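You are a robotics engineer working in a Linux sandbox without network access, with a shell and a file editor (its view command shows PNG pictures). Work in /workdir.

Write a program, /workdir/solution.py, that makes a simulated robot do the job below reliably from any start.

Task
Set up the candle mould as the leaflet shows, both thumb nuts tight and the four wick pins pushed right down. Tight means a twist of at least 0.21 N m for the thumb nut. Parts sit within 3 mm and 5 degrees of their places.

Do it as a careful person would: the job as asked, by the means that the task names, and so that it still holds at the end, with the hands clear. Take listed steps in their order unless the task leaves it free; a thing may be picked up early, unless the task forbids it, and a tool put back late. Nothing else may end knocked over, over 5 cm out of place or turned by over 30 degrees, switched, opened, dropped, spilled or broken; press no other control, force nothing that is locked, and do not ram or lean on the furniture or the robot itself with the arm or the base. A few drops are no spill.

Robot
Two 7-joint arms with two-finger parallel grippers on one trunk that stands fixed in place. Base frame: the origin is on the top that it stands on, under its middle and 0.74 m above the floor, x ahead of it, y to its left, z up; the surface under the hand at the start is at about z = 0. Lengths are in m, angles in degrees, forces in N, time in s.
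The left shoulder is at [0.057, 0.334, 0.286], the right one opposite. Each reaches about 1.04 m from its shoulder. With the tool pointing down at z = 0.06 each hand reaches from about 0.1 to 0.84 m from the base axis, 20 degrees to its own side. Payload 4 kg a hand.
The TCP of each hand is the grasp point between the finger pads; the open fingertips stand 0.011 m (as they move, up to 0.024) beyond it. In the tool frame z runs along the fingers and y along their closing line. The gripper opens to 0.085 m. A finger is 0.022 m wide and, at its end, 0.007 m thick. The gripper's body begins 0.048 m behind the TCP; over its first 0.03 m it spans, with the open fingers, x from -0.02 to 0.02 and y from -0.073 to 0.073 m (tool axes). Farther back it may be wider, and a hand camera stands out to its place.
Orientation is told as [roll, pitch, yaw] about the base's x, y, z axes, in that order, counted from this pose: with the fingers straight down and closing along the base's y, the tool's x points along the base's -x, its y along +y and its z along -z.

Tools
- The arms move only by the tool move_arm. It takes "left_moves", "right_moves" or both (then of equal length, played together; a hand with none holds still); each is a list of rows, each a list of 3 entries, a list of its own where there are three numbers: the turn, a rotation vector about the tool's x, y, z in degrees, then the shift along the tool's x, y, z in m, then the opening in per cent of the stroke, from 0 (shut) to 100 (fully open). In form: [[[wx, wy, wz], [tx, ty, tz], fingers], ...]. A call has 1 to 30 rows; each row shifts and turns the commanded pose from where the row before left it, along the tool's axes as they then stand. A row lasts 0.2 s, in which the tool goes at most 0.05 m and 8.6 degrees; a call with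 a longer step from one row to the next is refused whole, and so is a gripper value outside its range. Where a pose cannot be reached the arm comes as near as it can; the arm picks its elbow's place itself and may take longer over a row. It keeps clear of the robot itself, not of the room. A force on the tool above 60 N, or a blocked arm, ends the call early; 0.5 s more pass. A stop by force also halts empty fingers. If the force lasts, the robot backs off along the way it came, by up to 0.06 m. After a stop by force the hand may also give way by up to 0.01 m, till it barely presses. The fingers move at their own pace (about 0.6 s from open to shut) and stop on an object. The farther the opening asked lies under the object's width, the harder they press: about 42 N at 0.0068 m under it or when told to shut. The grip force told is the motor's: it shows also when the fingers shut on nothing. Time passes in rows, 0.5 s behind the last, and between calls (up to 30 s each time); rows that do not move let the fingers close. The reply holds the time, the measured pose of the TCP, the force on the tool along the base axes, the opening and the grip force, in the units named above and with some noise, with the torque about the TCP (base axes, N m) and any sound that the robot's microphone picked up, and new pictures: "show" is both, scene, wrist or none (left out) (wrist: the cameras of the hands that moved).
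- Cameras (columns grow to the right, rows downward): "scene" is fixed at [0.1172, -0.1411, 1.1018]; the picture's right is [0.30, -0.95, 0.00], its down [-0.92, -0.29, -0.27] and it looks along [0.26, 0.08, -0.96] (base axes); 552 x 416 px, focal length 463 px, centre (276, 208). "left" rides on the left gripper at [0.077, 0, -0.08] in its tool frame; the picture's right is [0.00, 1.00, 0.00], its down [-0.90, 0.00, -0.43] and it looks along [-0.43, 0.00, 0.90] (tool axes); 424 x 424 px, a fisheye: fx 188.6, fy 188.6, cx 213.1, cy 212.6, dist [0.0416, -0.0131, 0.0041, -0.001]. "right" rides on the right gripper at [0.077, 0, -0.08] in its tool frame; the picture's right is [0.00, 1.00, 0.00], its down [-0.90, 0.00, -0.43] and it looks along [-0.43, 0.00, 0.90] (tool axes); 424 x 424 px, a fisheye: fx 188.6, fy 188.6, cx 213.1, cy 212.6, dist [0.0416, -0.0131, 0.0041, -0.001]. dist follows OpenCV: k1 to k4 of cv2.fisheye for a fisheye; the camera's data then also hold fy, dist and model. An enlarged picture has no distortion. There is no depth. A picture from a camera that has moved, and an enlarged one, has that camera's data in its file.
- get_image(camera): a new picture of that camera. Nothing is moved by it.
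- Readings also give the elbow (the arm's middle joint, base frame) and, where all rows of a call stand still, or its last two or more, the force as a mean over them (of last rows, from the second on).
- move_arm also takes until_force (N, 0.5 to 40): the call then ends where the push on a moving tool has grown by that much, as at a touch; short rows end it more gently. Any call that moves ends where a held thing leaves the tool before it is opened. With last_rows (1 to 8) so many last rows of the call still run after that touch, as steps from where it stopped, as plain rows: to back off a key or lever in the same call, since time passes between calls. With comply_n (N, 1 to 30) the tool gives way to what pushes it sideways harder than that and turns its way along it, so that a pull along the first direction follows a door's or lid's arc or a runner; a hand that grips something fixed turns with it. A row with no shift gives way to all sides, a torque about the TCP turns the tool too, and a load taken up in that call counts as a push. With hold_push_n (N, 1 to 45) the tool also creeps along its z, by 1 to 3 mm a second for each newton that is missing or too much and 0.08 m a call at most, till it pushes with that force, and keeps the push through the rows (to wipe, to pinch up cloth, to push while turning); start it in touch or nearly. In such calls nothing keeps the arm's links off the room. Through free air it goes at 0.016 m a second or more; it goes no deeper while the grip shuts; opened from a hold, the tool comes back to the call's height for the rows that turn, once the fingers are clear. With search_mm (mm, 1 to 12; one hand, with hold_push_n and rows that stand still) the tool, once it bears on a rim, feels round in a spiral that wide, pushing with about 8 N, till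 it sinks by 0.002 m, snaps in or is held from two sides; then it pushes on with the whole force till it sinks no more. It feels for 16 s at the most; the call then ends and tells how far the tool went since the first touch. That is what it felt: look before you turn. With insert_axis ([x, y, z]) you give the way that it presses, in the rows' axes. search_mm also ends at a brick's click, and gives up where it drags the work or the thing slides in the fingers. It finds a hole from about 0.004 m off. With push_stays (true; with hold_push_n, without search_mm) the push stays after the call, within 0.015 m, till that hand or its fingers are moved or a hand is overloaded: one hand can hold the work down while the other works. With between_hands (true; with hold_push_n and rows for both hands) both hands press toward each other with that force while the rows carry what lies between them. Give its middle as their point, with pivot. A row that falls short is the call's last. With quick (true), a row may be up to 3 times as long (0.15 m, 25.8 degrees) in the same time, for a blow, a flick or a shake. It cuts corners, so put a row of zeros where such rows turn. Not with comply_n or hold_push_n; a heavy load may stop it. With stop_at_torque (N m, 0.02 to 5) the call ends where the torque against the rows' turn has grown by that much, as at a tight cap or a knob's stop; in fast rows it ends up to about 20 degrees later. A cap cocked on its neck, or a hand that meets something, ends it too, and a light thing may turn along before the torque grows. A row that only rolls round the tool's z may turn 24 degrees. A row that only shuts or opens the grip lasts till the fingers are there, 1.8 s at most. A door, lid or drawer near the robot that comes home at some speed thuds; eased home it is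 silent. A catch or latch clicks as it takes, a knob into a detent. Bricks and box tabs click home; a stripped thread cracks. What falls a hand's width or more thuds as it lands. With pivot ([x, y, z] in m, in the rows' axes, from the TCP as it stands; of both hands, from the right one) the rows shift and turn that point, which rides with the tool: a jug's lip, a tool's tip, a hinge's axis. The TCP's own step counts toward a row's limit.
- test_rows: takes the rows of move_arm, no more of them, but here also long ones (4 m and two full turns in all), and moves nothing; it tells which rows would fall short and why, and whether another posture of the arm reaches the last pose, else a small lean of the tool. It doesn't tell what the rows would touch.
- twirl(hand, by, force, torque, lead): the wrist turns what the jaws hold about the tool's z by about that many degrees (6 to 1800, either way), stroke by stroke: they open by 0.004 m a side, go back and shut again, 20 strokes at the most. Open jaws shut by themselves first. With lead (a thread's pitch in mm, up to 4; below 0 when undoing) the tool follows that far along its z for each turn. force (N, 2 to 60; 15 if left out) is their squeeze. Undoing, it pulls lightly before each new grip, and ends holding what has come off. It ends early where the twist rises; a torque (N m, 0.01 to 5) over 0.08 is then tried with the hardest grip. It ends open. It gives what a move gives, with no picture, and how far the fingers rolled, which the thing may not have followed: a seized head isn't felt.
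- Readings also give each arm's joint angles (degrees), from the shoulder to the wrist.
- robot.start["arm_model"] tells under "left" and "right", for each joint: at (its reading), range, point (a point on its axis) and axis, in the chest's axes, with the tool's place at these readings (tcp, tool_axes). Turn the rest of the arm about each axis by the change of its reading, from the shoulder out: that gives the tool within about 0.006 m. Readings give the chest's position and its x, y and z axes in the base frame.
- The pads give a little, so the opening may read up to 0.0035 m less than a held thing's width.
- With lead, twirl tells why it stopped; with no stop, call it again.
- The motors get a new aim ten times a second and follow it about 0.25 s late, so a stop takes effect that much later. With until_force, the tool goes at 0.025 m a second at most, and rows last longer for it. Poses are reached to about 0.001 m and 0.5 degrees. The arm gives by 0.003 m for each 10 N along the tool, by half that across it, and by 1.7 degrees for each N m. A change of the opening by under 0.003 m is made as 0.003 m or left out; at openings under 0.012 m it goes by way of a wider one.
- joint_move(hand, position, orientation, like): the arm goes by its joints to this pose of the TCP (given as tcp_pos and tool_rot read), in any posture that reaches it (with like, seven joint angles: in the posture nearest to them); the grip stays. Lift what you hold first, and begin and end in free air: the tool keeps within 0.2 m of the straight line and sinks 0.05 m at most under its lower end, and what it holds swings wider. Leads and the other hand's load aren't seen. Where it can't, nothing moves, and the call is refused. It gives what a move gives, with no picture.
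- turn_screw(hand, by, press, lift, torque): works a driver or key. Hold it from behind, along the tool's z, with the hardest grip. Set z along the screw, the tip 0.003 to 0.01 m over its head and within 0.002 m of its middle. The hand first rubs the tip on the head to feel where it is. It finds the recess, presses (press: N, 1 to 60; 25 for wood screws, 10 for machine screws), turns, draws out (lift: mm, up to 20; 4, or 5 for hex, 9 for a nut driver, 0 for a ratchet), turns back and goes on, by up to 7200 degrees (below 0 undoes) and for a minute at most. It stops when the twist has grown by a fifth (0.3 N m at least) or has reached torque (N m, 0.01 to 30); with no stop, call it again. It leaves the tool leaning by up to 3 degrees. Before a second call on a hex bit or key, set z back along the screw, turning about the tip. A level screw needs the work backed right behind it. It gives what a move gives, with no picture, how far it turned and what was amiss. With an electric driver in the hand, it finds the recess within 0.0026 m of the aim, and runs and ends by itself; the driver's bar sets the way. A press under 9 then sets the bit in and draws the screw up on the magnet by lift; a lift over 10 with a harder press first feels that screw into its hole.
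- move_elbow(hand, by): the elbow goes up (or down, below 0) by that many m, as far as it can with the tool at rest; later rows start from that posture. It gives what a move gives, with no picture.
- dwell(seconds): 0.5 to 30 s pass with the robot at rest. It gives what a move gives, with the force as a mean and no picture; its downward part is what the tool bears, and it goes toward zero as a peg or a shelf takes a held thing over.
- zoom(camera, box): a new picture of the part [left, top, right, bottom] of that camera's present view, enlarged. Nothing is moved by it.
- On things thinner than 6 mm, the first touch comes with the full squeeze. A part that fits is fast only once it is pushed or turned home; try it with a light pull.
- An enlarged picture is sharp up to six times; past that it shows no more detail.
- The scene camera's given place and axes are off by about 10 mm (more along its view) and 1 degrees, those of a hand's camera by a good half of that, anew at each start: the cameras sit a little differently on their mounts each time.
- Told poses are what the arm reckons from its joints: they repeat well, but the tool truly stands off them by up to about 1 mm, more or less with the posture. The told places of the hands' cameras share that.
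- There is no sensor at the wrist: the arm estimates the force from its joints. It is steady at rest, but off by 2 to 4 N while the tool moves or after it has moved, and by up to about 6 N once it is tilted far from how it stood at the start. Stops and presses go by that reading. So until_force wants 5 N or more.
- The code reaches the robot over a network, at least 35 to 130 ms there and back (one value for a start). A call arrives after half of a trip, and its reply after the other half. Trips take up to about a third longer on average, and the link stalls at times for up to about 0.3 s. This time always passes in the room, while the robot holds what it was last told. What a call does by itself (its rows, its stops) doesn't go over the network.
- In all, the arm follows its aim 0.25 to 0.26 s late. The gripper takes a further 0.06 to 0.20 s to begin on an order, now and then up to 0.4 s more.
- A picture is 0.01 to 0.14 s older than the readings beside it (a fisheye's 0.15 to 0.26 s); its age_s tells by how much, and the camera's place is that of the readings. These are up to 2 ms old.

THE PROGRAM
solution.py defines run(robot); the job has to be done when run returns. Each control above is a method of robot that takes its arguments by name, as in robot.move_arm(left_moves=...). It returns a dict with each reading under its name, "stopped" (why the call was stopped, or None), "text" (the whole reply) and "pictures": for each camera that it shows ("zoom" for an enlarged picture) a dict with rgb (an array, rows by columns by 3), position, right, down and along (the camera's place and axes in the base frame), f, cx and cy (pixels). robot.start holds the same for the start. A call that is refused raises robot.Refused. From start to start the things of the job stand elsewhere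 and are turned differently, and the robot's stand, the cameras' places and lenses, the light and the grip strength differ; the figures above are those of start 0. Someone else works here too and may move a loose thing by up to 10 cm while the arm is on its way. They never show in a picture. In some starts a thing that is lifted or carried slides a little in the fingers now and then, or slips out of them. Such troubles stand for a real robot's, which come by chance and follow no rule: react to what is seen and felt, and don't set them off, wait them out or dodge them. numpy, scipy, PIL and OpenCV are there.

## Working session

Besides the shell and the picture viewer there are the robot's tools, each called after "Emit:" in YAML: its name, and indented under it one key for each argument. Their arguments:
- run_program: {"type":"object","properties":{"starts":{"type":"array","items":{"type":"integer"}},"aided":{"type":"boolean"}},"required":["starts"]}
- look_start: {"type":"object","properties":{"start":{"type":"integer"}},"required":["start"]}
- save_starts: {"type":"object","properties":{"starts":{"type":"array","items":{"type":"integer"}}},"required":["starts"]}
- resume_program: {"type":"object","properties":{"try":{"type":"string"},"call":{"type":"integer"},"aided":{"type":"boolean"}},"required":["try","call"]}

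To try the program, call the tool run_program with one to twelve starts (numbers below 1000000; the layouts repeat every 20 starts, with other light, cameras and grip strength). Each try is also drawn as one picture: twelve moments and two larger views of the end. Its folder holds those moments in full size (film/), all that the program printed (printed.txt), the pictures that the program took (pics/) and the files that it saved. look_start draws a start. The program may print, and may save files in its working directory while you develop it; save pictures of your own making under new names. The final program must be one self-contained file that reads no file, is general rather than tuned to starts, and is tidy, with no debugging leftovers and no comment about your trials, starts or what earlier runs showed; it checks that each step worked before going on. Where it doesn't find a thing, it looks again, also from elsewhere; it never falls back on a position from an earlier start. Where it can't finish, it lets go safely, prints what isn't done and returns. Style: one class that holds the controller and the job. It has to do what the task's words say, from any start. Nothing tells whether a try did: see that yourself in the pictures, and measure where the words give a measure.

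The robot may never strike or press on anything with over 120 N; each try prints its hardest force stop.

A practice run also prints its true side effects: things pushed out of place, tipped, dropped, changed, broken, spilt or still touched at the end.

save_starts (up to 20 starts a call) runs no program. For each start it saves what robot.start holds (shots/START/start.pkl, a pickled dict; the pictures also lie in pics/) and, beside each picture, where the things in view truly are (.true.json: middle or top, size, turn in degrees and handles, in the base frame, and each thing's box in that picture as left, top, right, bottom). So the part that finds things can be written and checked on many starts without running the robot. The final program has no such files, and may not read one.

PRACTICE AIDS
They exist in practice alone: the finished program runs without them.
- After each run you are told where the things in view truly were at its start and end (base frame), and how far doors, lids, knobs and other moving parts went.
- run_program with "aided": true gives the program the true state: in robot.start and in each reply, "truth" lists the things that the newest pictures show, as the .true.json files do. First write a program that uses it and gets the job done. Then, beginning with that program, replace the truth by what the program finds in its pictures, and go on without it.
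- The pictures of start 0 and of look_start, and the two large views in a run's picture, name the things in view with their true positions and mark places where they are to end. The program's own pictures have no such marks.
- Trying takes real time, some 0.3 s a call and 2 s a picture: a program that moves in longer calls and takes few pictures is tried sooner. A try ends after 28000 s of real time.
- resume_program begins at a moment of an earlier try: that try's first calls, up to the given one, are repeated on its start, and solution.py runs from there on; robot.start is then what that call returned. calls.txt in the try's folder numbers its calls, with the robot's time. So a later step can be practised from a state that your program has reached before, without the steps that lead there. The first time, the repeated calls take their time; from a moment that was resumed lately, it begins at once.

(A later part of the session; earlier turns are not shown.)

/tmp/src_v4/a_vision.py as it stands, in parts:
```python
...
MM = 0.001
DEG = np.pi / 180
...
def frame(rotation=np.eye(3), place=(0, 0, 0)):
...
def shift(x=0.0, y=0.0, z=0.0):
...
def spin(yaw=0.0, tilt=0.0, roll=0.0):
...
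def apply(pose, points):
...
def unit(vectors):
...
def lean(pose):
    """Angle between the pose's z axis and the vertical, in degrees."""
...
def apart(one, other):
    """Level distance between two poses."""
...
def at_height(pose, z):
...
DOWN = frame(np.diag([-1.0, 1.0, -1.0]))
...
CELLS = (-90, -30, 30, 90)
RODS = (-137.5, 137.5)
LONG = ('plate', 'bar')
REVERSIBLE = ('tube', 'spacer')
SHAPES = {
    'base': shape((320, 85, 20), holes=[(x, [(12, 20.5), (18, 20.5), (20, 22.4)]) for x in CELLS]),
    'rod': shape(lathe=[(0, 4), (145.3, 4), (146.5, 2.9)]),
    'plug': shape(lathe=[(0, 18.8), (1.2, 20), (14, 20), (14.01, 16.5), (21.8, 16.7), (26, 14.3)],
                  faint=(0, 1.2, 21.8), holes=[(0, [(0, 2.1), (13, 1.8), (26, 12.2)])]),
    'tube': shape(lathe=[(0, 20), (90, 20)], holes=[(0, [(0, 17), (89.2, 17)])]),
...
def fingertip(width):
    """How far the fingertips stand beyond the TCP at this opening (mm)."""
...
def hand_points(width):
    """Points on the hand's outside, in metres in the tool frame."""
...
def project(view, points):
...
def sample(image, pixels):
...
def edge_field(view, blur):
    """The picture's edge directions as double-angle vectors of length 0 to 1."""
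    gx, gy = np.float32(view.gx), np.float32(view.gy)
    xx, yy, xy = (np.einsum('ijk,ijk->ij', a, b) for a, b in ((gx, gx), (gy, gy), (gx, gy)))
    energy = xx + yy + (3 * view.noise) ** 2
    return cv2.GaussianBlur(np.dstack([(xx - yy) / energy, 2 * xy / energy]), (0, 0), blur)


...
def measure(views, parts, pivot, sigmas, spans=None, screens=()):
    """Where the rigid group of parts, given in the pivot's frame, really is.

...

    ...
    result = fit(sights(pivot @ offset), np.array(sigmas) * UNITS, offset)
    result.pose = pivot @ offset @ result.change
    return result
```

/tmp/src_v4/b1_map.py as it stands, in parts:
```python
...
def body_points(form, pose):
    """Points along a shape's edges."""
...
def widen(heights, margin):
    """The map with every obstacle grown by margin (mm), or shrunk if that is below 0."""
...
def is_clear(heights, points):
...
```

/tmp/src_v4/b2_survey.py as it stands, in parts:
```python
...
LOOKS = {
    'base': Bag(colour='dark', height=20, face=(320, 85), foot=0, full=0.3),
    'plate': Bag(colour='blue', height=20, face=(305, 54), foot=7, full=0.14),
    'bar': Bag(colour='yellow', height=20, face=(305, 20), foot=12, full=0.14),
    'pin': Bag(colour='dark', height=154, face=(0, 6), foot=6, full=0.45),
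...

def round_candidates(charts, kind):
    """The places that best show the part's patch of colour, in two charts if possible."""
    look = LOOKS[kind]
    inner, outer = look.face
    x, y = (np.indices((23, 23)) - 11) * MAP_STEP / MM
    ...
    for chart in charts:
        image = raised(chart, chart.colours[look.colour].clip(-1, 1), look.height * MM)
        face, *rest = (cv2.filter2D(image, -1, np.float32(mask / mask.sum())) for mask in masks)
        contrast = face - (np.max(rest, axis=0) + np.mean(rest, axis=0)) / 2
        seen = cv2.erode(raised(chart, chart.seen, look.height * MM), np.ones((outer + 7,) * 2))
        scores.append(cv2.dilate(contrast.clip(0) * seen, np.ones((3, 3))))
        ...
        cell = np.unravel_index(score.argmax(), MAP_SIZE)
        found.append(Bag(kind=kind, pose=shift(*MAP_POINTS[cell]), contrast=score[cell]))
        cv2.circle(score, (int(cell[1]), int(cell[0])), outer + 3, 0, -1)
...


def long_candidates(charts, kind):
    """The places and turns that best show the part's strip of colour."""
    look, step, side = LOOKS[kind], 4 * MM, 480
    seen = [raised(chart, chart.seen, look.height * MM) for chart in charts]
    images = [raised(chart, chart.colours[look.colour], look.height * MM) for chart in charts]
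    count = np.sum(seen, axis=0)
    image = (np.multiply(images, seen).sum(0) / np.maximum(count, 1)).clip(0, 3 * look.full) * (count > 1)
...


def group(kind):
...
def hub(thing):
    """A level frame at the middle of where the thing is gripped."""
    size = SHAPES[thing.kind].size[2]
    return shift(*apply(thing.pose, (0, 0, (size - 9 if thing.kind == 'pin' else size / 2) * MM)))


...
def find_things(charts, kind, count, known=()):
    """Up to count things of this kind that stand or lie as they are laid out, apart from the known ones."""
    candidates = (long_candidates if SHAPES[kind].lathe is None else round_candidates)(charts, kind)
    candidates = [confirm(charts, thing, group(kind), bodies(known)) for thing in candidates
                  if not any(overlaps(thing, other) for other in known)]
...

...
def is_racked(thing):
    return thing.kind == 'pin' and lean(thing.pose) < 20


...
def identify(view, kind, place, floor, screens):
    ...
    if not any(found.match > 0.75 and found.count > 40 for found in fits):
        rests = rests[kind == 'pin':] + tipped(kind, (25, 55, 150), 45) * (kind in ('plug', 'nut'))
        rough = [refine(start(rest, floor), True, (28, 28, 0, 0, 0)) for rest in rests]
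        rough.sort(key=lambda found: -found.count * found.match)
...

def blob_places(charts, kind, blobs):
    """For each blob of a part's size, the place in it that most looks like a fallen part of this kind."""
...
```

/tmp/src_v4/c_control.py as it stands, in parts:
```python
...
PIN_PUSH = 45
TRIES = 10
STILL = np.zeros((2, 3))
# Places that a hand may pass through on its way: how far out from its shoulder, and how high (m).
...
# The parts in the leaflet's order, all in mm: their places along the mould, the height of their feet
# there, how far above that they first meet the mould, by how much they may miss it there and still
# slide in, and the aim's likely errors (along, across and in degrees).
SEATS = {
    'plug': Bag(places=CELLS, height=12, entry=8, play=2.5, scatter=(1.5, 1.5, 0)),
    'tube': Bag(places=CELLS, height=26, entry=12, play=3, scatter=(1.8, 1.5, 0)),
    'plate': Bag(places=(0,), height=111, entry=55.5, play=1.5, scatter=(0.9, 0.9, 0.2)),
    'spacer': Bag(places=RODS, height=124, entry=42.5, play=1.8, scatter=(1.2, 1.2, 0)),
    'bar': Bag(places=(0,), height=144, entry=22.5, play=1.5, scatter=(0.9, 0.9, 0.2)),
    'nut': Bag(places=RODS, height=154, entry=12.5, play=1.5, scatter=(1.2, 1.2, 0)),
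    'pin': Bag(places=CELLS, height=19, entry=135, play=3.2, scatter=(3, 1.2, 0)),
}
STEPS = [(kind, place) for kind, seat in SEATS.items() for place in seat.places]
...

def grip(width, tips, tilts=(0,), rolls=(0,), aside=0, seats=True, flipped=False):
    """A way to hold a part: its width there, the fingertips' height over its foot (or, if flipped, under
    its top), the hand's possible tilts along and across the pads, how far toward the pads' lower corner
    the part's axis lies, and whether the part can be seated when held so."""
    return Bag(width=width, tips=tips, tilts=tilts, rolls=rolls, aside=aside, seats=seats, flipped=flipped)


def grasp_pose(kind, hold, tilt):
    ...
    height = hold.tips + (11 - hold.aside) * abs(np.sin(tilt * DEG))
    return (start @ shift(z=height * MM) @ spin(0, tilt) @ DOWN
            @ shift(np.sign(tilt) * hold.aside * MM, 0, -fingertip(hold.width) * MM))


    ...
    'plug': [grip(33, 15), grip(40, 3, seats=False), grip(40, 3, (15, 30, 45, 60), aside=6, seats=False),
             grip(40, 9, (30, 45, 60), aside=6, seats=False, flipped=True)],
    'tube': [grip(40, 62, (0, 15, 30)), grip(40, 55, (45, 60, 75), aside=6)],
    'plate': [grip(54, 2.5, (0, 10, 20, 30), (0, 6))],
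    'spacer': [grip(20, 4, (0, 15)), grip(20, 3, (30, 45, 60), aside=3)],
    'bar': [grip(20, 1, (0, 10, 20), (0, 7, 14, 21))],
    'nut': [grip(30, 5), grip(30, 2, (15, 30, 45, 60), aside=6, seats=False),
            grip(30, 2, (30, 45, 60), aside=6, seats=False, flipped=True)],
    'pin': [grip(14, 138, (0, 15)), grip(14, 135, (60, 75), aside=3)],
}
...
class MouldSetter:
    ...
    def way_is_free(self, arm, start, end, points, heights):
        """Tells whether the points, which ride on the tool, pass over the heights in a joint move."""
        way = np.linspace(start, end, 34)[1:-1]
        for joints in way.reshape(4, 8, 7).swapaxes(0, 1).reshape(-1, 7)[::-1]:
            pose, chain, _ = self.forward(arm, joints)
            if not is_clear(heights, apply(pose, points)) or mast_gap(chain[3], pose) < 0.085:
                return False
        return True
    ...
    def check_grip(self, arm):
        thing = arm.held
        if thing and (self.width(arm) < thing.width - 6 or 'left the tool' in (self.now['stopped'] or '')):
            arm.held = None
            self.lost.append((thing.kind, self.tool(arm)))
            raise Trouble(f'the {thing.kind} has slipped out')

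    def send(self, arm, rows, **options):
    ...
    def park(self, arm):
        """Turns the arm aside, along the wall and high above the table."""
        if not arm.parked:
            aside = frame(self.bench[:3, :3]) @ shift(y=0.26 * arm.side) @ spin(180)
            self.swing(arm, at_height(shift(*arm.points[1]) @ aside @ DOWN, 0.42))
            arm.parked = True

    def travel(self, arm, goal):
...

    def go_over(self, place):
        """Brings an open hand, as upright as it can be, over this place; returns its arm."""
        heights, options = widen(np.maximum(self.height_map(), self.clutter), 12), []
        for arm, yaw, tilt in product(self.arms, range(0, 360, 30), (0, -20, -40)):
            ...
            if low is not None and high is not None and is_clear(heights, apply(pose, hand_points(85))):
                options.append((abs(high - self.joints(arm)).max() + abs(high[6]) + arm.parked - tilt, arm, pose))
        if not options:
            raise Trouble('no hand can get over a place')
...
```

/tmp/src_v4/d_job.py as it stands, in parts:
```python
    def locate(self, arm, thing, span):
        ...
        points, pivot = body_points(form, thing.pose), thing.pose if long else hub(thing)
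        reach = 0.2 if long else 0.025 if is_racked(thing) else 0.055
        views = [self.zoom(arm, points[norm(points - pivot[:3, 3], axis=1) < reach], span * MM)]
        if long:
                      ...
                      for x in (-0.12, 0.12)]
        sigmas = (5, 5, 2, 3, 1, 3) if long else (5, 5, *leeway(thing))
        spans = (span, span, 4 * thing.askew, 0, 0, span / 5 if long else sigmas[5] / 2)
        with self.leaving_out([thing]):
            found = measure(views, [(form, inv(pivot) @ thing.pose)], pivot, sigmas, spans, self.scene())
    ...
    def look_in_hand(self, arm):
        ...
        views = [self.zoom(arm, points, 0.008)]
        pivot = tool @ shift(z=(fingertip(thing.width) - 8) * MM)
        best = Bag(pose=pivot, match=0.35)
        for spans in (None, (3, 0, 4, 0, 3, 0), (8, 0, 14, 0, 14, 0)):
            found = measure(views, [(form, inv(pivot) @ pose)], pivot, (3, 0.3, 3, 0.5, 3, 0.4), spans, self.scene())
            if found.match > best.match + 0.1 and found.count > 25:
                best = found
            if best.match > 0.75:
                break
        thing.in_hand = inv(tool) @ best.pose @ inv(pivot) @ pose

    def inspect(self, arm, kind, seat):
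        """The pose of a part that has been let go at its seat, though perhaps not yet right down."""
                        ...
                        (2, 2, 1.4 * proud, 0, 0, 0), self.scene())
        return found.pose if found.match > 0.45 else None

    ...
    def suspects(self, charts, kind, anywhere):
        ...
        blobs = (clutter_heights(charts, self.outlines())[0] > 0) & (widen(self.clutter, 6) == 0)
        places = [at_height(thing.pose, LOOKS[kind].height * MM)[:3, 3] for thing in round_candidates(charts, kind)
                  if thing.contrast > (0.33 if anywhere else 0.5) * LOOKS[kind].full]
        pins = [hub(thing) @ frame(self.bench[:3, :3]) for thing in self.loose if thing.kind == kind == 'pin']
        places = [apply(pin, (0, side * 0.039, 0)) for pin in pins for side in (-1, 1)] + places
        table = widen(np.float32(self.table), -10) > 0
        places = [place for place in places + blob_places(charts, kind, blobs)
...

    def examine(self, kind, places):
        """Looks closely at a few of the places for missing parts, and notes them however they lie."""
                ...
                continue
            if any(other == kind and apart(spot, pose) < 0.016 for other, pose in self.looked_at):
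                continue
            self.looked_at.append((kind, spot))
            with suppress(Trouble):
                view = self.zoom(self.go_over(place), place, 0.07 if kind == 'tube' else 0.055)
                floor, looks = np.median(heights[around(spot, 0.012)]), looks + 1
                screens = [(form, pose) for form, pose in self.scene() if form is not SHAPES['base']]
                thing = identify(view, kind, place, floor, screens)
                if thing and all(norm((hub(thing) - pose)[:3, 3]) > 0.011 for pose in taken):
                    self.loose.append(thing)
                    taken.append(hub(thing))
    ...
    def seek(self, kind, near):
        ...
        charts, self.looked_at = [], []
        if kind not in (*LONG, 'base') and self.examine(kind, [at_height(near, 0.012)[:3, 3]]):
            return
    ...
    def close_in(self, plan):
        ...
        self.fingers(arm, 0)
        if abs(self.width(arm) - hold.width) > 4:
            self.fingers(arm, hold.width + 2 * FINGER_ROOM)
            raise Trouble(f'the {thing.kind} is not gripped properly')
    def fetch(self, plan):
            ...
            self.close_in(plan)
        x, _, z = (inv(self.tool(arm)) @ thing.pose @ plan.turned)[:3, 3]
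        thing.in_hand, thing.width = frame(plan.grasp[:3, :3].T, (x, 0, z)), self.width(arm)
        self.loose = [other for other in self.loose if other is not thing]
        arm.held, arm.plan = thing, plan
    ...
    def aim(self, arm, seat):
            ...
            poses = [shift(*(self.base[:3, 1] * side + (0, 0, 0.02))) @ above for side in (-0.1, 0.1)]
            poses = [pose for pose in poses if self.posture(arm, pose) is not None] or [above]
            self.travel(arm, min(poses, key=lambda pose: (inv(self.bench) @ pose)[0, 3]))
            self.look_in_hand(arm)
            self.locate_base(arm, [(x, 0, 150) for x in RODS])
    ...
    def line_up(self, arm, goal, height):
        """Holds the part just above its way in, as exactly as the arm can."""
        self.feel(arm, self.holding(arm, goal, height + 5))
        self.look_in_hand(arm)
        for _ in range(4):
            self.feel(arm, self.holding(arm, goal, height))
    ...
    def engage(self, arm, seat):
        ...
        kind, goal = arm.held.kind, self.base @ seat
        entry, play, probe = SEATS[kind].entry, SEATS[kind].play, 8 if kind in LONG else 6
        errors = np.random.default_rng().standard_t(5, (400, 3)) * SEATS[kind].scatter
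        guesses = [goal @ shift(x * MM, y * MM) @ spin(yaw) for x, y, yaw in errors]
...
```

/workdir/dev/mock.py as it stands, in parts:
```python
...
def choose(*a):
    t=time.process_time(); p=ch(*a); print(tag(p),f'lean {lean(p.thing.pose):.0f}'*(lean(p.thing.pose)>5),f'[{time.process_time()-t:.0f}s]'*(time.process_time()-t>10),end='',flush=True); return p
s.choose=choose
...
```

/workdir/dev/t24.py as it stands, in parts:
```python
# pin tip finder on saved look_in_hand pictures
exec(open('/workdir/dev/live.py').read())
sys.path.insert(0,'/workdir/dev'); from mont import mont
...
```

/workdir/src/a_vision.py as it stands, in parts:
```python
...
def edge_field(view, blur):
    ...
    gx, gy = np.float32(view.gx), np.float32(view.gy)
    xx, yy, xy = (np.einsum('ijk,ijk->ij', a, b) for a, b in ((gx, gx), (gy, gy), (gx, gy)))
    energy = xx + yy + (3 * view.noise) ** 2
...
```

View /workdir/v/a.png

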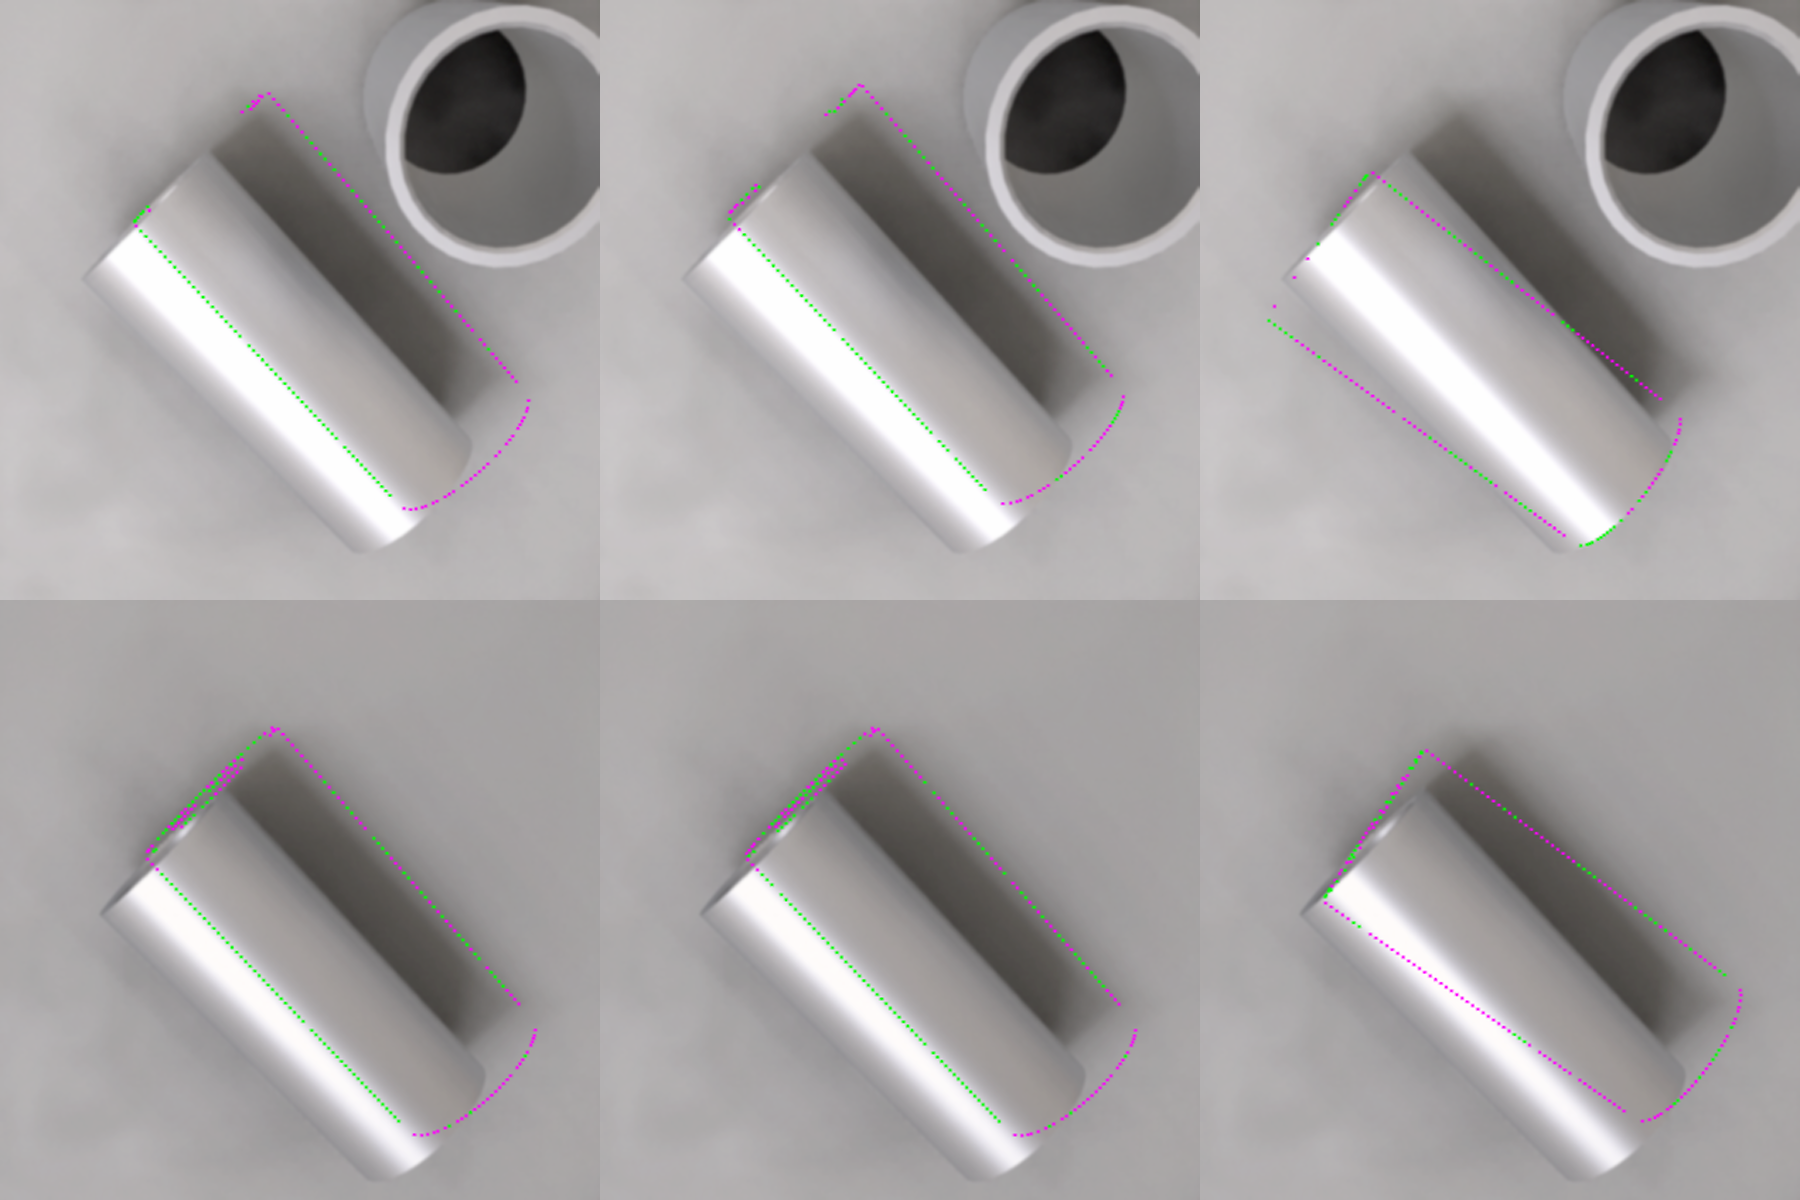

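```bash
cd /workdir && ls runs/*/i*.pkl | wc -l && cat > dev/t25.py <<'E'
# identify on all saved pictures that do hold a part; variant from argv
exec(open('/workdir/dev/live.py').read())
import re
var=sys.argv[1]
if var=='band':
    def edge_field(view, blur):
        gx, gy = (g - cv2.GaussianBlur(g, (0, 0), 4) for g in (np.float32(view.gx), np.float32(view.gy)))
        xx, yy, xy = (np.einsum('ijk,ijk->ij', a, b) for a, b in ((gx, gx), (gy, gy), (gx, gy)))
        energy = xx + yy + (2.5 * view.noise) ** 2
        return cv2.GaussianBlur(np.dstack([(xx - yy) / energy, 2 * xy / energy]), (0, 0), blur)
if var=='thin':
    def edge_field(view, blur):
        gx, gy = (g - cv2.GaussianBlur(g, (0, 0), 5) for g in (np.float32(view.gx), np.float32(view.gy)))
        xx, yy, xy = (np.einsum('ijk,ijk->ij', a, b) for a, b in ((gx, gx), (gy, gy), (gx, gy)))
        energy = cv2.dilate(xx + yy, np.ones((5, 5))) + (2 * view.noise) ** 2
        return cv2.GaussianBlur(np.dstack([(xx - yy) / energy, 2 * xy / energy]), (0, 0), blur)
for f in sys.argv[2:]:
    D=pickle.load(open(f,'rb'))
    if len(D)<5: continue
    vs,kind,place,screens,T,*fl=D; v=mkv(vs[0]); screens=[(SHAPES[k],p) for k,p in screens if k!='base']
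    near=[np.array(t['centre'])*1000 for t in (T or []) if kind in t['name'] and norm(np.array(t['centre'][:2])-place[:2])<(.09 if kind=='pin' else .035)]
    if not near and not os.environ.get('ALL'): continue
    t=time.process_time(); b=identify(v,kind,place,fl[0] if fl else 0,screens)
    mid=b and apply(b.pose,(0,0,SHAPES[kind].size[2]/2000))*1000
    print(f[5:],kind,'TRUE',*near,'->',b and f'err {min([norm(mid-n) for n in near]+[99]):.0f} lean {lean(b.pose):.0f} askew {b.askew} m{b.match:.2f} n{b.count}',f'{time.process_time()-t:.0f}s',flush=True)
E
python - <<'E'
import glob,pickle,collections
c=collections.Counter()
L=[]
for f in sorted(glob.glob('/workdir/runs/*/i*.pkl')):
    D=pickle.load(open(f,'rb')); c[(f.split('/')[3][:3],D[1],len(D))]+=1
    if D[1] in('tube','spacer'): L.append(f[9:])
print(c); open('/tmp/ts.txt','w').write(' '.join(L))
E
(python dev/t25.py old $(cat /tmp/ts.txt) > /tmp/o1.txt & python dev/t25.py thin $(cat /tmp/ts.txt) > /tmp/o2.txt; wait); paste -d'|' /tmp/o1.txt <(sed 's/.*->//' /tmp/o2.txt)
```

```text
369
Counter({('018', 'plug', 5): 159, ('019', 'pin', 6): 58, ('018', 'pin', 5): 55, ('019', 'tube', 6): 53, ('018', 'spacer', 5): 17, ('019', 'plug', 6): 16, ('019', 'nut', 6): 4, ('019', 'spacer', 6): 4, ('018', 'tube', 5): 3})
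018_start135/i0177.pkl spacer TRUE [640. -66.  10.] -> None 5s| None 6s
018_start136/i0150.pkl tube TRUE [ 68. 222.  45.] -> err 1 lean 0 askew False m0.88 n177 3s| err 1 lean 0 askew False m0.88 n178 3s
018_start146/i0134.pkl tube TRUE [373. 467.  45.] -> err 0 lean 0 askew False m0.80 n182 3s| err 0 lean 0 askew False m0.80 n181 4s
018_start146/i0388.pkl tube TRUE [-46. 114.  20.] -> err 1 lean 90 askew False m0.95 n168 3s| err 1 lean 90 askew False m0.95 n169 3s
019_start136/i0614.pkl tube TRUE [436. 331.  20.] -> None 8s| err 1 lean 90 askew False m0.75 n119 3s
019_start136/i0720.pkl tube TRUE [355. -21.  71.] -> None 4s| None 5s
019_start136/i0927.pkl tube TRUE [436. 331.  20.] -> None 8s| None 9s
019_start136/i0959.pkl tube TRUE [436. 331.  20.] -> None 8s| err 0 lean 90 askew False m0.85 n184 3s
019_start139/i0344.pkl tube TRUE [331. 256.  20.] -> err 1 lean 90 askew False m0.83 n146 3s| err 1 lean 90 askew False m0.83 n146 3s
019_start139/i0428.pkl tube TRUE [268. 310.  20.] -> err 1 lean 90 askew False m0.86 n127 3s| err 1 lean 90 askew False m0.87 n127 3s
019_start146/i0300.pkl tube TRUE [142. 290.  20.] -> err 1 lean 90 askew False m0.73 n161 8s| err 1 lean 90 askew False m0.72 n163 8s
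019_start146/i0452.pkl tube TRUE [142. 290.  20.] -> err 1 lean 90 askew False m0.83 n142 3s| err 1 lean 90 askew False m0.83 n142 3s
```

```bash
cd /workdir && python - <<'E'
import re,glob,collections,numpy as np
R=collections.defaultdict(list)
for f in sorted(glob.glob('/workdir/runs/019*/log.txt')):
    for l in open(f):
        m=re.match(r'\s+fit (inspect|locate|locate_base) (\w+) #(\d+) \[(.*?)\]\[(.*?)\] m(\S+) n(\d+)',l)
        if m: R[m[1],m[2]].append((float(m[6]),int(m[7]),*[float(x) for x in m[4].split()]))
np.set_printoptions(precision=2,suppress=True,linewidth=200)
for k,v in sorted(R.items()):
    v=np.array(v); print(k,len(v),'lowest',np.sort(v[:,0])[:6],'med',np.median(v[:,0]),'n min',v[:,1].min(), ('z %.1f..%.1f'%(v[:,4].min(),v[:,4].max()))*(k[0]=='inspect'))
E
grep -h 'identify' runs/019*/log.txt | grep -v None | cut -c1-150
```

```text
('inspect', 'bar') 5 lowest [0.8  0.85 0.91 0.91 0.92] med 0.91 n min 71.0 z -0.3..0.1
('inspect', 'nut') 28 lowest [0.82 0.82 0.83 0.83 0.85 0.86] med 0.92 n min 112.0 z -7.3..1.5
('inspect', 'pin') 15 lowest [0.78 0.78 0.79 0.81 0.81 0.81] med 0.83 n min 45.0 z -5.8..-4.0
('inspect', 'plate') 6 lowest [0.74 0.82 0.86 0.9  0.91 0.91] med 0.88 n min 128.0 z -1.1..0.7
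('inspect', 'plug') 28 lowest [0.73 0.76 0.78 0.79 0.79 0.8 ] med 0.845 n min 235.0 z -2.1..-0.4
('inspect', 'spacer') 11 lowest [0.9  0.91 0.91 0.93 0.93 0.94] med 0.94 n min 113.0 z -1.1..1.4
('inspect', 'tube') 27 lowest [0.96 0.97 0.98 0.98 0.98 0.98] med 0.99 n min 204.0 z -1.9..0.0
('locate', 'bar') 14 lowest [0.9  0.9  0.91 0.91 0.92 0.92] med 0.92 n min 374.0 
('locate', 'nut') 32 lowest [0.06 0.8  0.82 0.82 0.83 0.83] med 0.88 n min 9.0 
('locate', 'pin') 36 lowest [0.84 0.85 0.85 0.86 0.86 0.86] med 0.88 n min 102.0 
('locate', 'plate') 12 lowest [0.88 0.9  0.9  0.91 0.92 0.93] med 0.935 n min 895.0 
('locate', 'plug') 103 lowest [0.06 0.1  0.12 0.29 0.6  0.63] med 0.9 n min 19.0 
('locate', 'spacer') 30 lowest [0.79 0.83 0.83 0.83 0.84 0.84] med 0.91 n min 100.0 
('locate', 'tube') 70 lowest [0.26 0.49 0.5  0.69 0.71 0.75] med 0.94 n min 30.0 
('locate_base', 'base') 173 lowest [0.39 0.44 0.47 0.48 0.48 0.48] med 0.72 n min 149.0 
    identify nut #498 at [ 182. -156.   15.] floor 0 cpu 3 [ 181.1 -155.6    8. ] lean 0 askew False m0.89 n112
    identify plug #164 at [156.  96.  18.] floor 0 cpu 4 [158.   97.2  12.6] lean 0 askew False m0.91 n291
    identify plug #217 at [78. 42.  0.] floor 0 cpu 7 [80.3 37.8 12.6] lean 0 askew False m0.93 n319
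    identify plug #294 at [456.1 133.7  12. ] floor 22 cpu 10 [482.7 139.1  20.3] lean 95 askew True m0.78 n100
    identify plug #433 at [482.7 139.1  12. ] floor 0 cpu 9 [491.7 141.8  18.8] lean 112 askew False m0.81 n104
    identify tube #777 at [ 595.9 -637.8    0. ] floor 0 cpu 5 [ 572.3 -642.3   34.8] lean 91 askew True m0.66 n113
    identify tube #984 at [ 454. -256.   90.] floor 0 cpu 4 [ 436.5 -282.1   24.5] lean 93 askew True m0.64 n89
    identify plug #181 at [576. 326.  18.] floor 0 cpu 5 [582.3 327.   12.7] lean 0 askew False m0.80 n245
    identify plug #142 at [148.  -6.  18.] floor 0 cpu 6 [146.1  -4.   18.7] lean 112 askew False m0.91 n116
    identify spacer #520 at [ 310. -310.   20.] floor 0 cpu 2 [ 310.4 -310.4   10. ] lean 0 askew False m0.88 n90
    identify nut #625 at [ 297.3 -111.5   12. ] floor 0 cpu 4 [ 274.8 -126.9    7.9] lean 0 askew False m0.90 n111
    identify pin #858 at [408.  -2.   0.] floor 0 cpu 8 [391.6  -7.6  14.4] lean 85 askew True m0.72 n108
    identify pin #78 at [ 563.7 -219.7  151.5] floor 0 cpu 4 [ 591.1 -246.2  151.5] lean 1 askew False m0.88 n57
    identify pin #82 at [ 633.8 -299.4  151.5] floor 0 cpu 4 [ 619.1 -274.7  151.5] lean 1 askew False m0.88 n78
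    identify spacer #225 at [ 264.2 -115.    12. ] floor 0 cpu 1 [ 294.4 -126.3   10. ] lean 90 askew False m0.76 n58
    identify tube #344 at [332.4 237.2   0. ] floor 0 cpu 2 [330.1 256.5  19.7] lean 90 askew False m0.83 n146
    identify tube #428 at [274.  311.8   0. ] floor 0 cpu 2 [268.5 309.8  19.8] lean 90 askew False m0.86 n127
    identify plug #109 at [574. 486.  18.] floor 0 cpu 6 [577.9 487.4  12.7] lean 0 askew False m0.87 n280
    identify tube #300 at [157.6 289.9   0. ] floor 0 cpu 6 [142.5 290.3  19.9] lean 90 askew False m0.73 n161
    identify tube #452 at [142.5 290.3  12. ] floor 0 cpu 2 [142.8 290.1  20. ] lean 90 askew False m0.83 n142
    identify spacer #574 at [ 259.8 -294.4   12. ] floor 0 cpu 2 [ 231.5 -319.8   10. ] lean 0 askew False m0.85 n101
    identify nut #705 at [320.4 -34.   12. ] floor 0 cpu 3 [344.2 -48.7   7.9] lean 0 askew False m0.88 n107
    identify plug #115 at [464. 522.  18.] floor 0 cpu 6 [464.2 521.3  12.8] lean 180 askew False m1.00 n94
    identify plug #187 at [294. 566.  18.] floor 0 cpu 6 [294.2 570.6  12.7] lean 0 askew False m0.91 n282
    identify pin #1297 at [428. 278.   0.] floor 0 cpu 8 [430.9 285.3   7.2] lean 88 askew False m0.62 n101
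```

```bash
cd /workdir && python - <<'E'
def sub(f,*pairs):
    s=open(f).read()
    for a,b in zip(pairs[::2],pairs[1::2]):
        assert s.count(a)==1,(f,a,s.count(a))
        s=s.replace(a,b)
    open(f,'w').write(s)

sub('src/a_vision.py',
'''    """The picture's edge directions as double-angle vectors of length 0 to 1."""
    gx, gy = np.float32(view.gx), np.float32(view.gy)
''','''    """The directions of the picture's sharp edges as double-angle vectors of length 0 to 1."""
    gx, gy = (g - cv2.GaussianBlur(g, (0, 0), 5) for g in (np.float32(view.gx), np.float32(view.gy)))
''',
"    energy = xx + yy + (3 * view.noise) ** 2\n","    energy = cv2.dilate(xx + yy, np.ones((5, 5))) + (2 * view.noise) ** 2\n",
"REVERSIBLE = ('tube', 'spacer')\n","REVERSIBLE = ('tube', 'spacer')\nPIN_HEAD = 0.1455\n",
'''    result.pose = pivot @ offset @ result.change
    return result
''','''    result.pose = pivot @ offset @ result.change
    return result


def pin_swing(view, head):
    """By how many degrees a held pin has swung about its head, told from where its shaft is seen to end."""
    angles = np.linspace(-14, 14, 141)
    tips = np.array([apply(head @ spin(0, angle), (0, 0, -PIN_HEAD)) for angle in angles])
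    outward = np.argsort(norm(project(view, tips) - project(view, head[:3, 3]), axis=1))
    across = np.outer((-2.8, -0.8, 0, 0.8, 2.8), head[:3, 1] * MM)
    strip = cv2.blur(sample(np.float32(view.rgb), project(view, tips[outward, None] + across)), (1, 3))
    ridge = norm(strip[:, 1:-1, None] - strip[:, None, [0, -1]], axis=3).min(2).max(1) * 128 / view.noise
    end = np.cumsum(np.clip(ridge / 3.5 - 1, -1, 0.12)).argmax()
    return angles[outward[end]] if end > 5 else 0.0
''')

sub('src/b2_survey.py',
'''def round_candidates(charts, kind):
    """The places that best show the part's patch of colour, in two charts if possible."""
    look = LOOKS[kind]
''','''def round_candidates(charts, kind, height):
    """The places at this height (m) that best show the part's patch of colour, in two charts if possible."""
    look = LOOKS[kind]
''',
"chart.colours[look.colour].clip(-1, 1), look.height * MM)","chart.colours[look.colour].clip(-1, 1), height)",
"cv2.erode(raised(chart, chart.seen, look.height * MM), np.ones((outer + 7,) * 2))","cv2.erode(raised(chart, chart.seen, height), np.ones((outer + 7,) * 2))",
"pose=shift(*MAP_POINTS[cell]), contrast","pose=shift(*MAP_POINTS[cell][:2], height), contrast",
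'''def long_candidates(charts, kind):
    """The places and turns that best show''','''def long_candidates(charts, kind, height):
    """The places and turns at this height (m) that best show''',
"    seen = [raised(chart, chart.seen, look.height * MM) for chart in charts]\n    images = [raised(chart, chart.colours[look.colour], look.height * MM) for chart in charts]\n",
"    seen = [raised(chart, chart.seen, height) for chart in charts]\n    images = [raised(chart, chart.colours[look.colour], height) for chart in charts]\n",
"    candidates = (long_candidates if SHAPES[kind].lathe is None else round_candidates)(charts, kind)\n",
"    finder = long_candidates if SHAPES[kind].lathe is None else round_candidates\n    candidates = finder(charts, kind, LOOKS[kind].height * MM)\n",
'''    size = SHAPES[thing.kind].size[2]
    return shift(*apply(thing.pose, (0, 0, (size - 9 if thing.kind == 'pin' else size / 2) * MM)))
''','''    middle = PIN_HEAD if thing.kind == 'pin' else SHAPES[thing.kind].size[2] / 2 * MM
    return shift(*apply(thing.pose, (0, 0, middle)))
''',
"    return thing.kind == 'pin' and lean(thing.pose) < 20\n","    return thing.kind == 'pin' and not thing.askew and lean(thing.pose) < 20\n",
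'''        rests = rests[kind == 'pin':] + tipped(kind, (25, 55, 150), 45) * (kind in ('plug', 'nut'))
''','''        rests += tipped(kind, (25, 55, 150), 45) * (kind in ('plug', 'nut'))
        if kind == 'pin':
            slope = np.arccos(min(max(place[2], floor + 0.007) / PIN_HEAD, 0.95)) / DEG
            rests, floor = tipped(kind, (slope,), 15), 0
''',
'''def blob_places(''','''def triangulate(views, thing, screens):
    """Refits a part that was found in the first view alone; tells whether each view bears it out."""
    parts, centre = group(thing.kind), hub(thing)[:3, 3]
    for spans in ((2, 2, 26, 0, 24, 0), (2, 2, 8, 0, 8, 2), None):
        ray = unit(centre - views[0].pose[:3, 3])
        side = unit(np.cross(ray, thing.pose[:3, 2]))
        pivot = frame(np.column_stack([np.cross(side, ray), side, ray]), centre)
        part = inv(pivot) @ thing.pose
        found = measure(views, [(SHAPES[thing.kind], part)], pivot, (9, 9, 9, 8, 8, 8), spans, screens)
        thing.pose, centre = found.pose @ part, found.pose[:3, 3]
    return found.match > 0.6 and underside(thing.kind, thing.pose) > -0.004


def blob_places(''')
sub('src/b2_survey.py','''    """Refits a part that was found in the first view alone; tells whether each view bears it out."""
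    parts, centre = group(thing.kind), hub(thing)[:3, 3]
''','''    """Refits a part that was found in the first view alone; tells whether the others bear it out."""
    centre = hub(thing)[:3, 3]
''')

sub('src/c_control.py',
'''# there, how far above that they first meet the mould, by how much they may miss it there and still
# slide in, and the aim's likely errors (along, across and in degrees).
SEATS = {
    'plug': Bag(places=CELLS, height=12, entry=8, play=2.5, scatter=(1.5, 1.5, 0)),
    'tube': Bag(places=CELLS, height=26, entry=12, play=3, scatter=(1.8, 1.5, 0)),
    'plate': Bag(places=(0,), height=111, entry=55.5, play=1.5, scatter=(0.9, 0.9, 0.2)),
    'spacer': Bag(places=RODS, height=124, entry=42.5, play=1.8, scatter=(1.2, 1.2, 0)),
    'bar': Bag(places=(0,), height=144, entry=22.5, play=1.5, scatter=(0.9, 0.9, 0.2)),
    'nut': Bag(places=RODS, height=154, entry=12.5, play=1.5, scatter=(1.2, 1.2, 0)),
    'pin': Bag(places=CELLS, height=19, entry=135, play=3.2, scatter=(3, 1.2, 0)),
''','''# there, how far above that they first meet the mould, how far they are tried in from there, by how much
# they may miss and still slide in, and the aim's likely errors (along, across and in degrees).
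SEATS = {
    'plug': Bag(places=CELLS, height=12, entry=8, probe=6, play=2.5, scatter=(1.5, 1.5, 0)),
    'tube': Bag(places=CELLS, height=26, entry=12, probe=6, play=3, scatter=(1.8, 1.5, 0)),
    'plate': Bag(places=(0,), height=111, entry=55.5, probe=8, play=1.5, scatter=(0.9, 0.9, 0.2)),
    'spacer': Bag(places=RODS, height=124, entry=42.5, probe=6, play=1.8, scatter=(1.2, 1.2, 0)),
    'bar': Bag(places=(0,), height=144, entry=22.5, probe=8, play=1.5, scatter=(0.9, 0.9, 0.2)),
    'nut': Bag(places=RODS, height=154, entry=12.5, probe=6, play=1.5, scatter=(1.2, 1.2, 0)),
    'pin': Bag(places=CELLS, height=19, entry=135, probe=11, play=3.2, scatter=(2.2, 1.2, 0)),
''',
"TRIES = 10\n","TRIES = 14\n",
'''def grip(width, tips, tilts=(0,), rolls=(0,), aside=0, seats=True, flipped=False):
    """A way to hold a part: its width there, the fingertips' height over its foot (or, if flipped, under
    its top), the hand's possible tilts along and across the pads, how far toward the pads' lower corner
    the part's axis lies, and whether the part can be seated when held so."""
    return Bag(width=width, tips=tips, tilts=tilts, rolls=rolls, aside=aside, seats=seats, flipped=flipped)
''','''def grip(width, tips, tilts=(0,), rolls=(0,), aside=0, seats=True, flipped=False, deep=0, yaw=0):
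    """A way to hold a part: its width there, the fingertips' height over its foot (or, if flipped, under
    its top), the hand's possible tilts along and across the pads, how far toward the pads' lower corner
    the part's axis lies, and whether the part can be seated when held so."""
    return Bag(width=width, tips=tips, tilts=tilts, rolls=rolls, aside=aside, seats=seats, flipped=flipped,
               deep=deep, yaw=yaw)


def side_grip(width, middle, deep, by_ends=False):
    """A way to lift a lying part: the pads' middle is so far along its axis, and they reach so deep past it."""
    return grip(width, middle - 11, (90,), seats=False, deep=deep, yaw=90 * by_ends)
''',
'''    return (start @ shift(z=height * MM) @ spin(0, tilt) @ DOWN
            @ shift(np.sign(tilt) * hold.aside * MM, 0, -fingertip(hold.width) * MM))
''','''    return (start @ shift(z=height * MM) @ spin(0, tilt) @ spin(hold.yaw) @ DOWN
            @ shift(np.sign(tilt) * hold.aside * MM, 0, (hold.deep - fingertip(hold.width)) * MM))
''',
'''             grip(40, 9, (30, 45, 60), aside=6, seats=False, flipped=True)],
    'tube': [grip(40, 62, (0, 15, 30)), grip(40, 55, (45, 60, 75), aside=6)],
''','''             grip(40, 9, (30, 45, 60), aside=6, seats=False, flipped=True), side_grip(40, 7, 7)],
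    'tube': [grip(40, 62, (0, 15, 30)), grip(40, 55, (45, 60, 75), aside=6), side_grip(40, 45, 7)],
''',
"grip(20, 3, (30, 45, 60), aside=3)],","grip(20, 3, (30, 45, 60), aside=3),\n               side_grip(20, 10, 4), side_grip(20, 10, 4, by_ends=True)],",
"            grip(30, 2, (30, 45, 60), aside=6, seats=False, flipped=True)],\n",
"            grip(30, 2, (30, 45, 60), aside=6, seats=False, flipped=True),\n            side_grip(30, 10, 6), side_grip(16, 8, 8, by_ends=True)],\n",
"grip(14, 135, (60, 75), aside=3)],","grip(14, 135, (60, 75), aside=3), side_grip(14, 145, 3.5),\n            side_grip(3, 110, 2.5), side_grip(3, 70, 2), side_grip(3, 35, 1.5)],",
'''        way = np.linspace(start, end, 34)[1:-1]
        for joints in way.reshape(4, 8, 7).swapaxes(0, 1).reshape(-1, 7)[::-1]:
            pose, chain, _ = self.forward(arm, joints)
            if not is_clear(heights, apply(pose, points)) or mast_gap(chain[3], pose) < 0.085:
''','''        pose, chain, _ = self.forward(arm, start)
        least_gap, way = min(0.085, mast_gap(chain[3], pose) - 0.01), np.linspace(start, end, 34)[1:-1]
        for joints in way.reshape(4, 8, 7).swapaxes(0, 1).reshape(-1, 7)[::-1]:
            pose, chain, _ = self.forward(arm, joints)
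            if not is_clear(heights, apply(pose, points)) or mast_gap(chain[3], pose) < least_gap:
''',
'''        thing = arm.held
        if thing and (self.width(arm) < thing.width - 6 or 'left the tool' in (self.now['stopped'] or '')):
            arm.held = None
            self.lost.append((thing.kind, self.tool(arm)))
            raise Trouble(f'the {thing.kind} has slipped out')
''','''        """Notes where the held part has gone if it has slipped out: perhaps on to its seat."""
        thing, tool = arm.held, self.tool(arm)
        if thing and (self.width(arm) < max(thing.width - 6, 0.8) or 'left the tool' in (self.now['stopped'] or '')):
            arm.held = None
            if arm.plan.spot is None and apart(tool, arm.plan.put.tool) < 0.04:
                self.placed = thing.kind
            self.lost.append((thing.kind, at_height(tool, 0.012)))
            raise Trouble(f'the {thing.kind} has slipped out')
''',
'''        """Turns the arm aside, along the wall and high above the table."""
        if not arm.parked:
            aside = frame(self.bench[:3, :3]) @ shift(y=0.26 * arm.side) @ spin(180)
            self.swing(arm, at_height(shift(*arm.points[1]) @ aside @ DOWN, 0.42))
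            arm.parked = True
''','''        """Turns the arm aside, along the wall and high above the table; where it can't, draws it in."""
        shoulder = shift(*arm.points[1, :2], 0.42)
        if not arm.parked:
            try:
                self.swing(arm, shoulder @ frame(self.bench[:3, :3]) @ shift(y=0.26 * arm.side) @ spin(180) @ DOWN)
                arm.parked = True
            except Trouble:
                self.swing(arm, shoulder @ shift(0.15, 0, 0.01) @ spin(180) @ DOWN)
''',
'''    def go_over(self, place):
        """Brings an open hand, as upright as it can be, over this place; returns its arm."""
''','''    def go_over(self, place, views=()):
        """Brings an open hand upright over this place, for a view unlike the given ones; returns its arm."""
''',
'''                options.append((abs(high - self.joints(arm)).max() + abs(high[6]) + arm.parked - tilt, arm, pose))
''','''                cost = abs(high - self.joints(arm)).max() + abs(high[6]) + arm.parked - tilt
                cost += sum(max(0, 0.12 - apart(pose @ arm.mount, view.pose)) * 200 for view in views)
                options.append((cost, arm, pose))
''')

sub('src/d_job.py',
"        reach = 0.2 if long else 0.025 if is_racked(thing) else 0.055\n","        reach = 0.025 if is_racked(thing) else 0.2\n",
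'''        sigmas = (5, 5, 2, 3, 1, 3) if long else (5, 5, *leeway(thing))
        spans = (span, span, 4 * thing.askew, 0, 0, span / 5 if long else sigmas[5] / 2)
''','''        sigmas = (5, 5, 2, 3, 1, 3) if long else (5, 5, *np.minimum(leeway(thing), (1.5, 2, 2, 8)))
        spans = (span, span, 0, 0, 0, span / 5 if long else sigmas[5] / 2)
''',
'''        pivot = tool @ shift(z=(fingertip(thing.width) - 8) * MM)
        best = Bag(pose=pivot, match=0.35)
        for spans in (None, (3, 0, 4, 0, 3, 0), (8, 0, 14, 0, 14, 0)):
            found = measure(views, [(form, inv(pivot) @ pose)], pivot, (3, 0.3, 3, 0.5, 3, 0.4), spans, self.scene())
''','''        pivot = tool @ shift(z=(fingertip(thing.width) - 8) * MM)
        sigmas, searches = (3, 0.3, 3, 0.5, 3, 0.4), (None, (3, 0, 4, 0, 3, 0), (8, 0, 14, 0, 14, 0))
        if thing.kind == 'pin':
            pivot, sigmas, searches = pose @ shift(z=PIN_HEAD), (0.1, 0.3, 3, 0.7, 0.01, 0.01), [(0, 0, 6, 1.5, 0, 0)]
        best = Bag(pose=pivot, match=0.35)
        for spans in searches:
            found = measure(views, [(form, inv(pivot) @ pose)], pivot, sigmas, spans, self.scene())
''',
'''    def inspect(self, arm, kind, seat):''','''    def look_at_tip(self, arm):
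        """Measures how a held pin has swung between the pads; tells whether it hung as was thought."""
        head = arm.held.in_hand @ shift(z=PIN_HEAD)
        view = self.zoom(arm, (self.tool(arm) @ arm.held.in_hand)[:3, 3], 0.042)
        swing = pin_swing(view, view.tool @ head)
        arm.held.in_hand = head @ spin(0, swing) @ shift(z=-PIN_HEAD)
        return abs(swing) < 1

    def inspect(self, arm, kind, seat):''',
"found.match > 0.45 else None","found.match > 0.5 else None",
'''        places = [at_height(thing.pose, LOOKS[kind].height * MM)[:3, 3] for thing in round_candidates(charts, kind)
                  if thing.contrast > (0.33 if anywhere else 0.5) * LOOKS[kind].full]
        pins = [hub(thing) @ frame(self.bench[:3, :3]) for thing in self.loose if thing.kind == kind == 'pin']
        places = [apply(pin, (0, side * 0.039, 0)) for pin in pins for side in (-1, 1)] + places
''','''        heights = range(LOOKS[kind].height, 0, -24 if kind == 'pin' and self.built else -200)
        things = [thing for height in heights for thing in round_candidates(charts, kind, height * MM)]
        places = [thing.pose[:3, 3] for thing in sorted(things, key=lambda thing: -thing.contrast)
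                  if thing.contrast > (0.33 if anywhere else 0.5) * LOOKS[kind].full]
        if kind == 'pin' and not self.built:
            pins = [hub(thing) @ frame(self.bench[:3, :3]) for thing in self.loose if thing.kind == kind]
            places = [apply(pin, (0, side * 0.039, 0)) for pin in pins for side in (-1, 1)] + places
''',
'''            if any(other == kind and apart(spot, pose) < 0.016 for other, pose in self.looked_at):
                continue
            self.looked_at.append((kind, spot))
            with suppress(Trouble):
                view = self.zoom(self.go_over(place), place, 0.07 if kind == 'tube' else 0.055)
                floor, looks = np.median(heights[around(spot, 0.012)]), looks + 1
                screens = [(form, pose) for form, pose in self.scene() if form is not SHAPES['base']]
                thing = identify(view, kind, place, floor, screens)
                if thing and all(norm((hub(thing) - pose)[:3, 3]) > 0.011 for pose in taken):
''','''            if any(other == kind and norm((place - old) * (1, 1, 0.5)) < 0.016 for other, old in self.looked_at):
                continue
            self.looked_at.append((kind, place))
            with suppress(Trouble):
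                thing = self.make_out(kind, place, np.median(heights[around(spot, 0.012)]))
                looks += 1
                if thing and all(norm((hub(thing) - pose)[:3, 3]) > 0.011 for pose in taken):
''',
'''    def examine(self, kind, places):''','''    def make_out(self, kind, place, floor):
        """The part that is at this place, or None; one that lies askew is looked at from three sides."""
        views = [self.zoom(self.go_over(place), place, 0.07 if kind == 'tube' else 0.055)]
        screens = [(form, pose) for form, pose in self.scene() if form is not SHAPES['base']]
        thing = identify(views[0], kind, place, floor, screens)
        if thing and thing.askew:
            for _ in range(2):
                arm = self.go_over(hub(thing)[:3, 3], views)
                views.append(self.zoom(arm, body_points(SHAPES[kind], thing.pose), 0.025))
            return thing if triangulate(views, thing, screens) else None
        return thing

    def examine(self, kind, places):''',
"self.examine(kind, [at_height(near, 0.012)[:3, 3]])","self.examine(kind, [near[:3, 3]])",
"        if abs(self.width(arm) - hold.width) > 4:\n","        if abs(self.width(arm) - hold.width) > min(4, hold.width - 0.8):\n",
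'''        x, _, z = (inv(self.tool(arm)) @ thing.pose @ plan.turned)[:3, 3]
        thing.in_hand, thing.width = frame(plan.grasp[:3, :3].T, (x, 0, z)), self.width(arm)
''','''        thing.in_hand, thing.width = inv(plan.grasp), self.width(arm)
        thing.in_hand[::2, 3] = (inv(self.tool(arm)) @ thing.pose @ plan.turned)[::2, 3]
''',
'''            poses = [pose for pose in poses if self.posture(arm, pose) is not None] or [above]
            self.travel(arm, min(poses, key=lambda pose: (inv(self.bench) @ pose)[0, 3]))
''','''            heights, hand = widen(np.maximum(self.height_map(), self.clutter), 14), hand_points(self.width(arm))
            poses = [pose for pose in poses if self.posture(arm, pose) is not None and is_clear(heights, apply(pose, hand))]
            self.travel(arm, min(poses, key=lambda pose: apart(pose, self.tool(arm)), default=above))
''',
'''        self.feel(arm, self.holding(arm, goal, height + 5))
        self.look_in_hand(arm)
''','''        for _ in range(3 * (arm.held.kind == 'pin')):
            self.move(arm, self.holding(arm, goal, height + 42), step=0.02)
            if self.look_at_tip(arm):
                break
        self.feel(arm, self.holding(arm, goal, height + 5))
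        self.look_in_hand(arm)
''',
"SEATS[kind].play, 8 if kind in LONG else 6\n","SEATS[kind].play, SEATS[kind].probe\n")
E
sh build.sh && grep -n "self.lost.append\|looked_at" src/*.py
```

```text
src/c_control.py:116:        self.lost, self.looked_at, self.failed = [], [], []
src/c_control.py:287:            self.lost.append((thing.kind, at_height(tool, 0.012)))
src/d_job.py:33:            self.lost.append(('base', self.base))
src/d_job.py:214:            if any(other == kind and norm((place - old) * (1, 1, 0.5)) < 0.016 for other, old in self.looked_at):
src/d_job.py:216:            self.looked_at.append((kind, place))
src/d_job.py:228:        charts, self.looked_at = [], []
src/d_job.py:387:                self.lost.append((thing.kind, hub(thing)))
src/d_job.py:451:                self.lost.append((kind, self.base))
src/d_job.py:631:                self.lost.append((kind, self.base @ seat))
```

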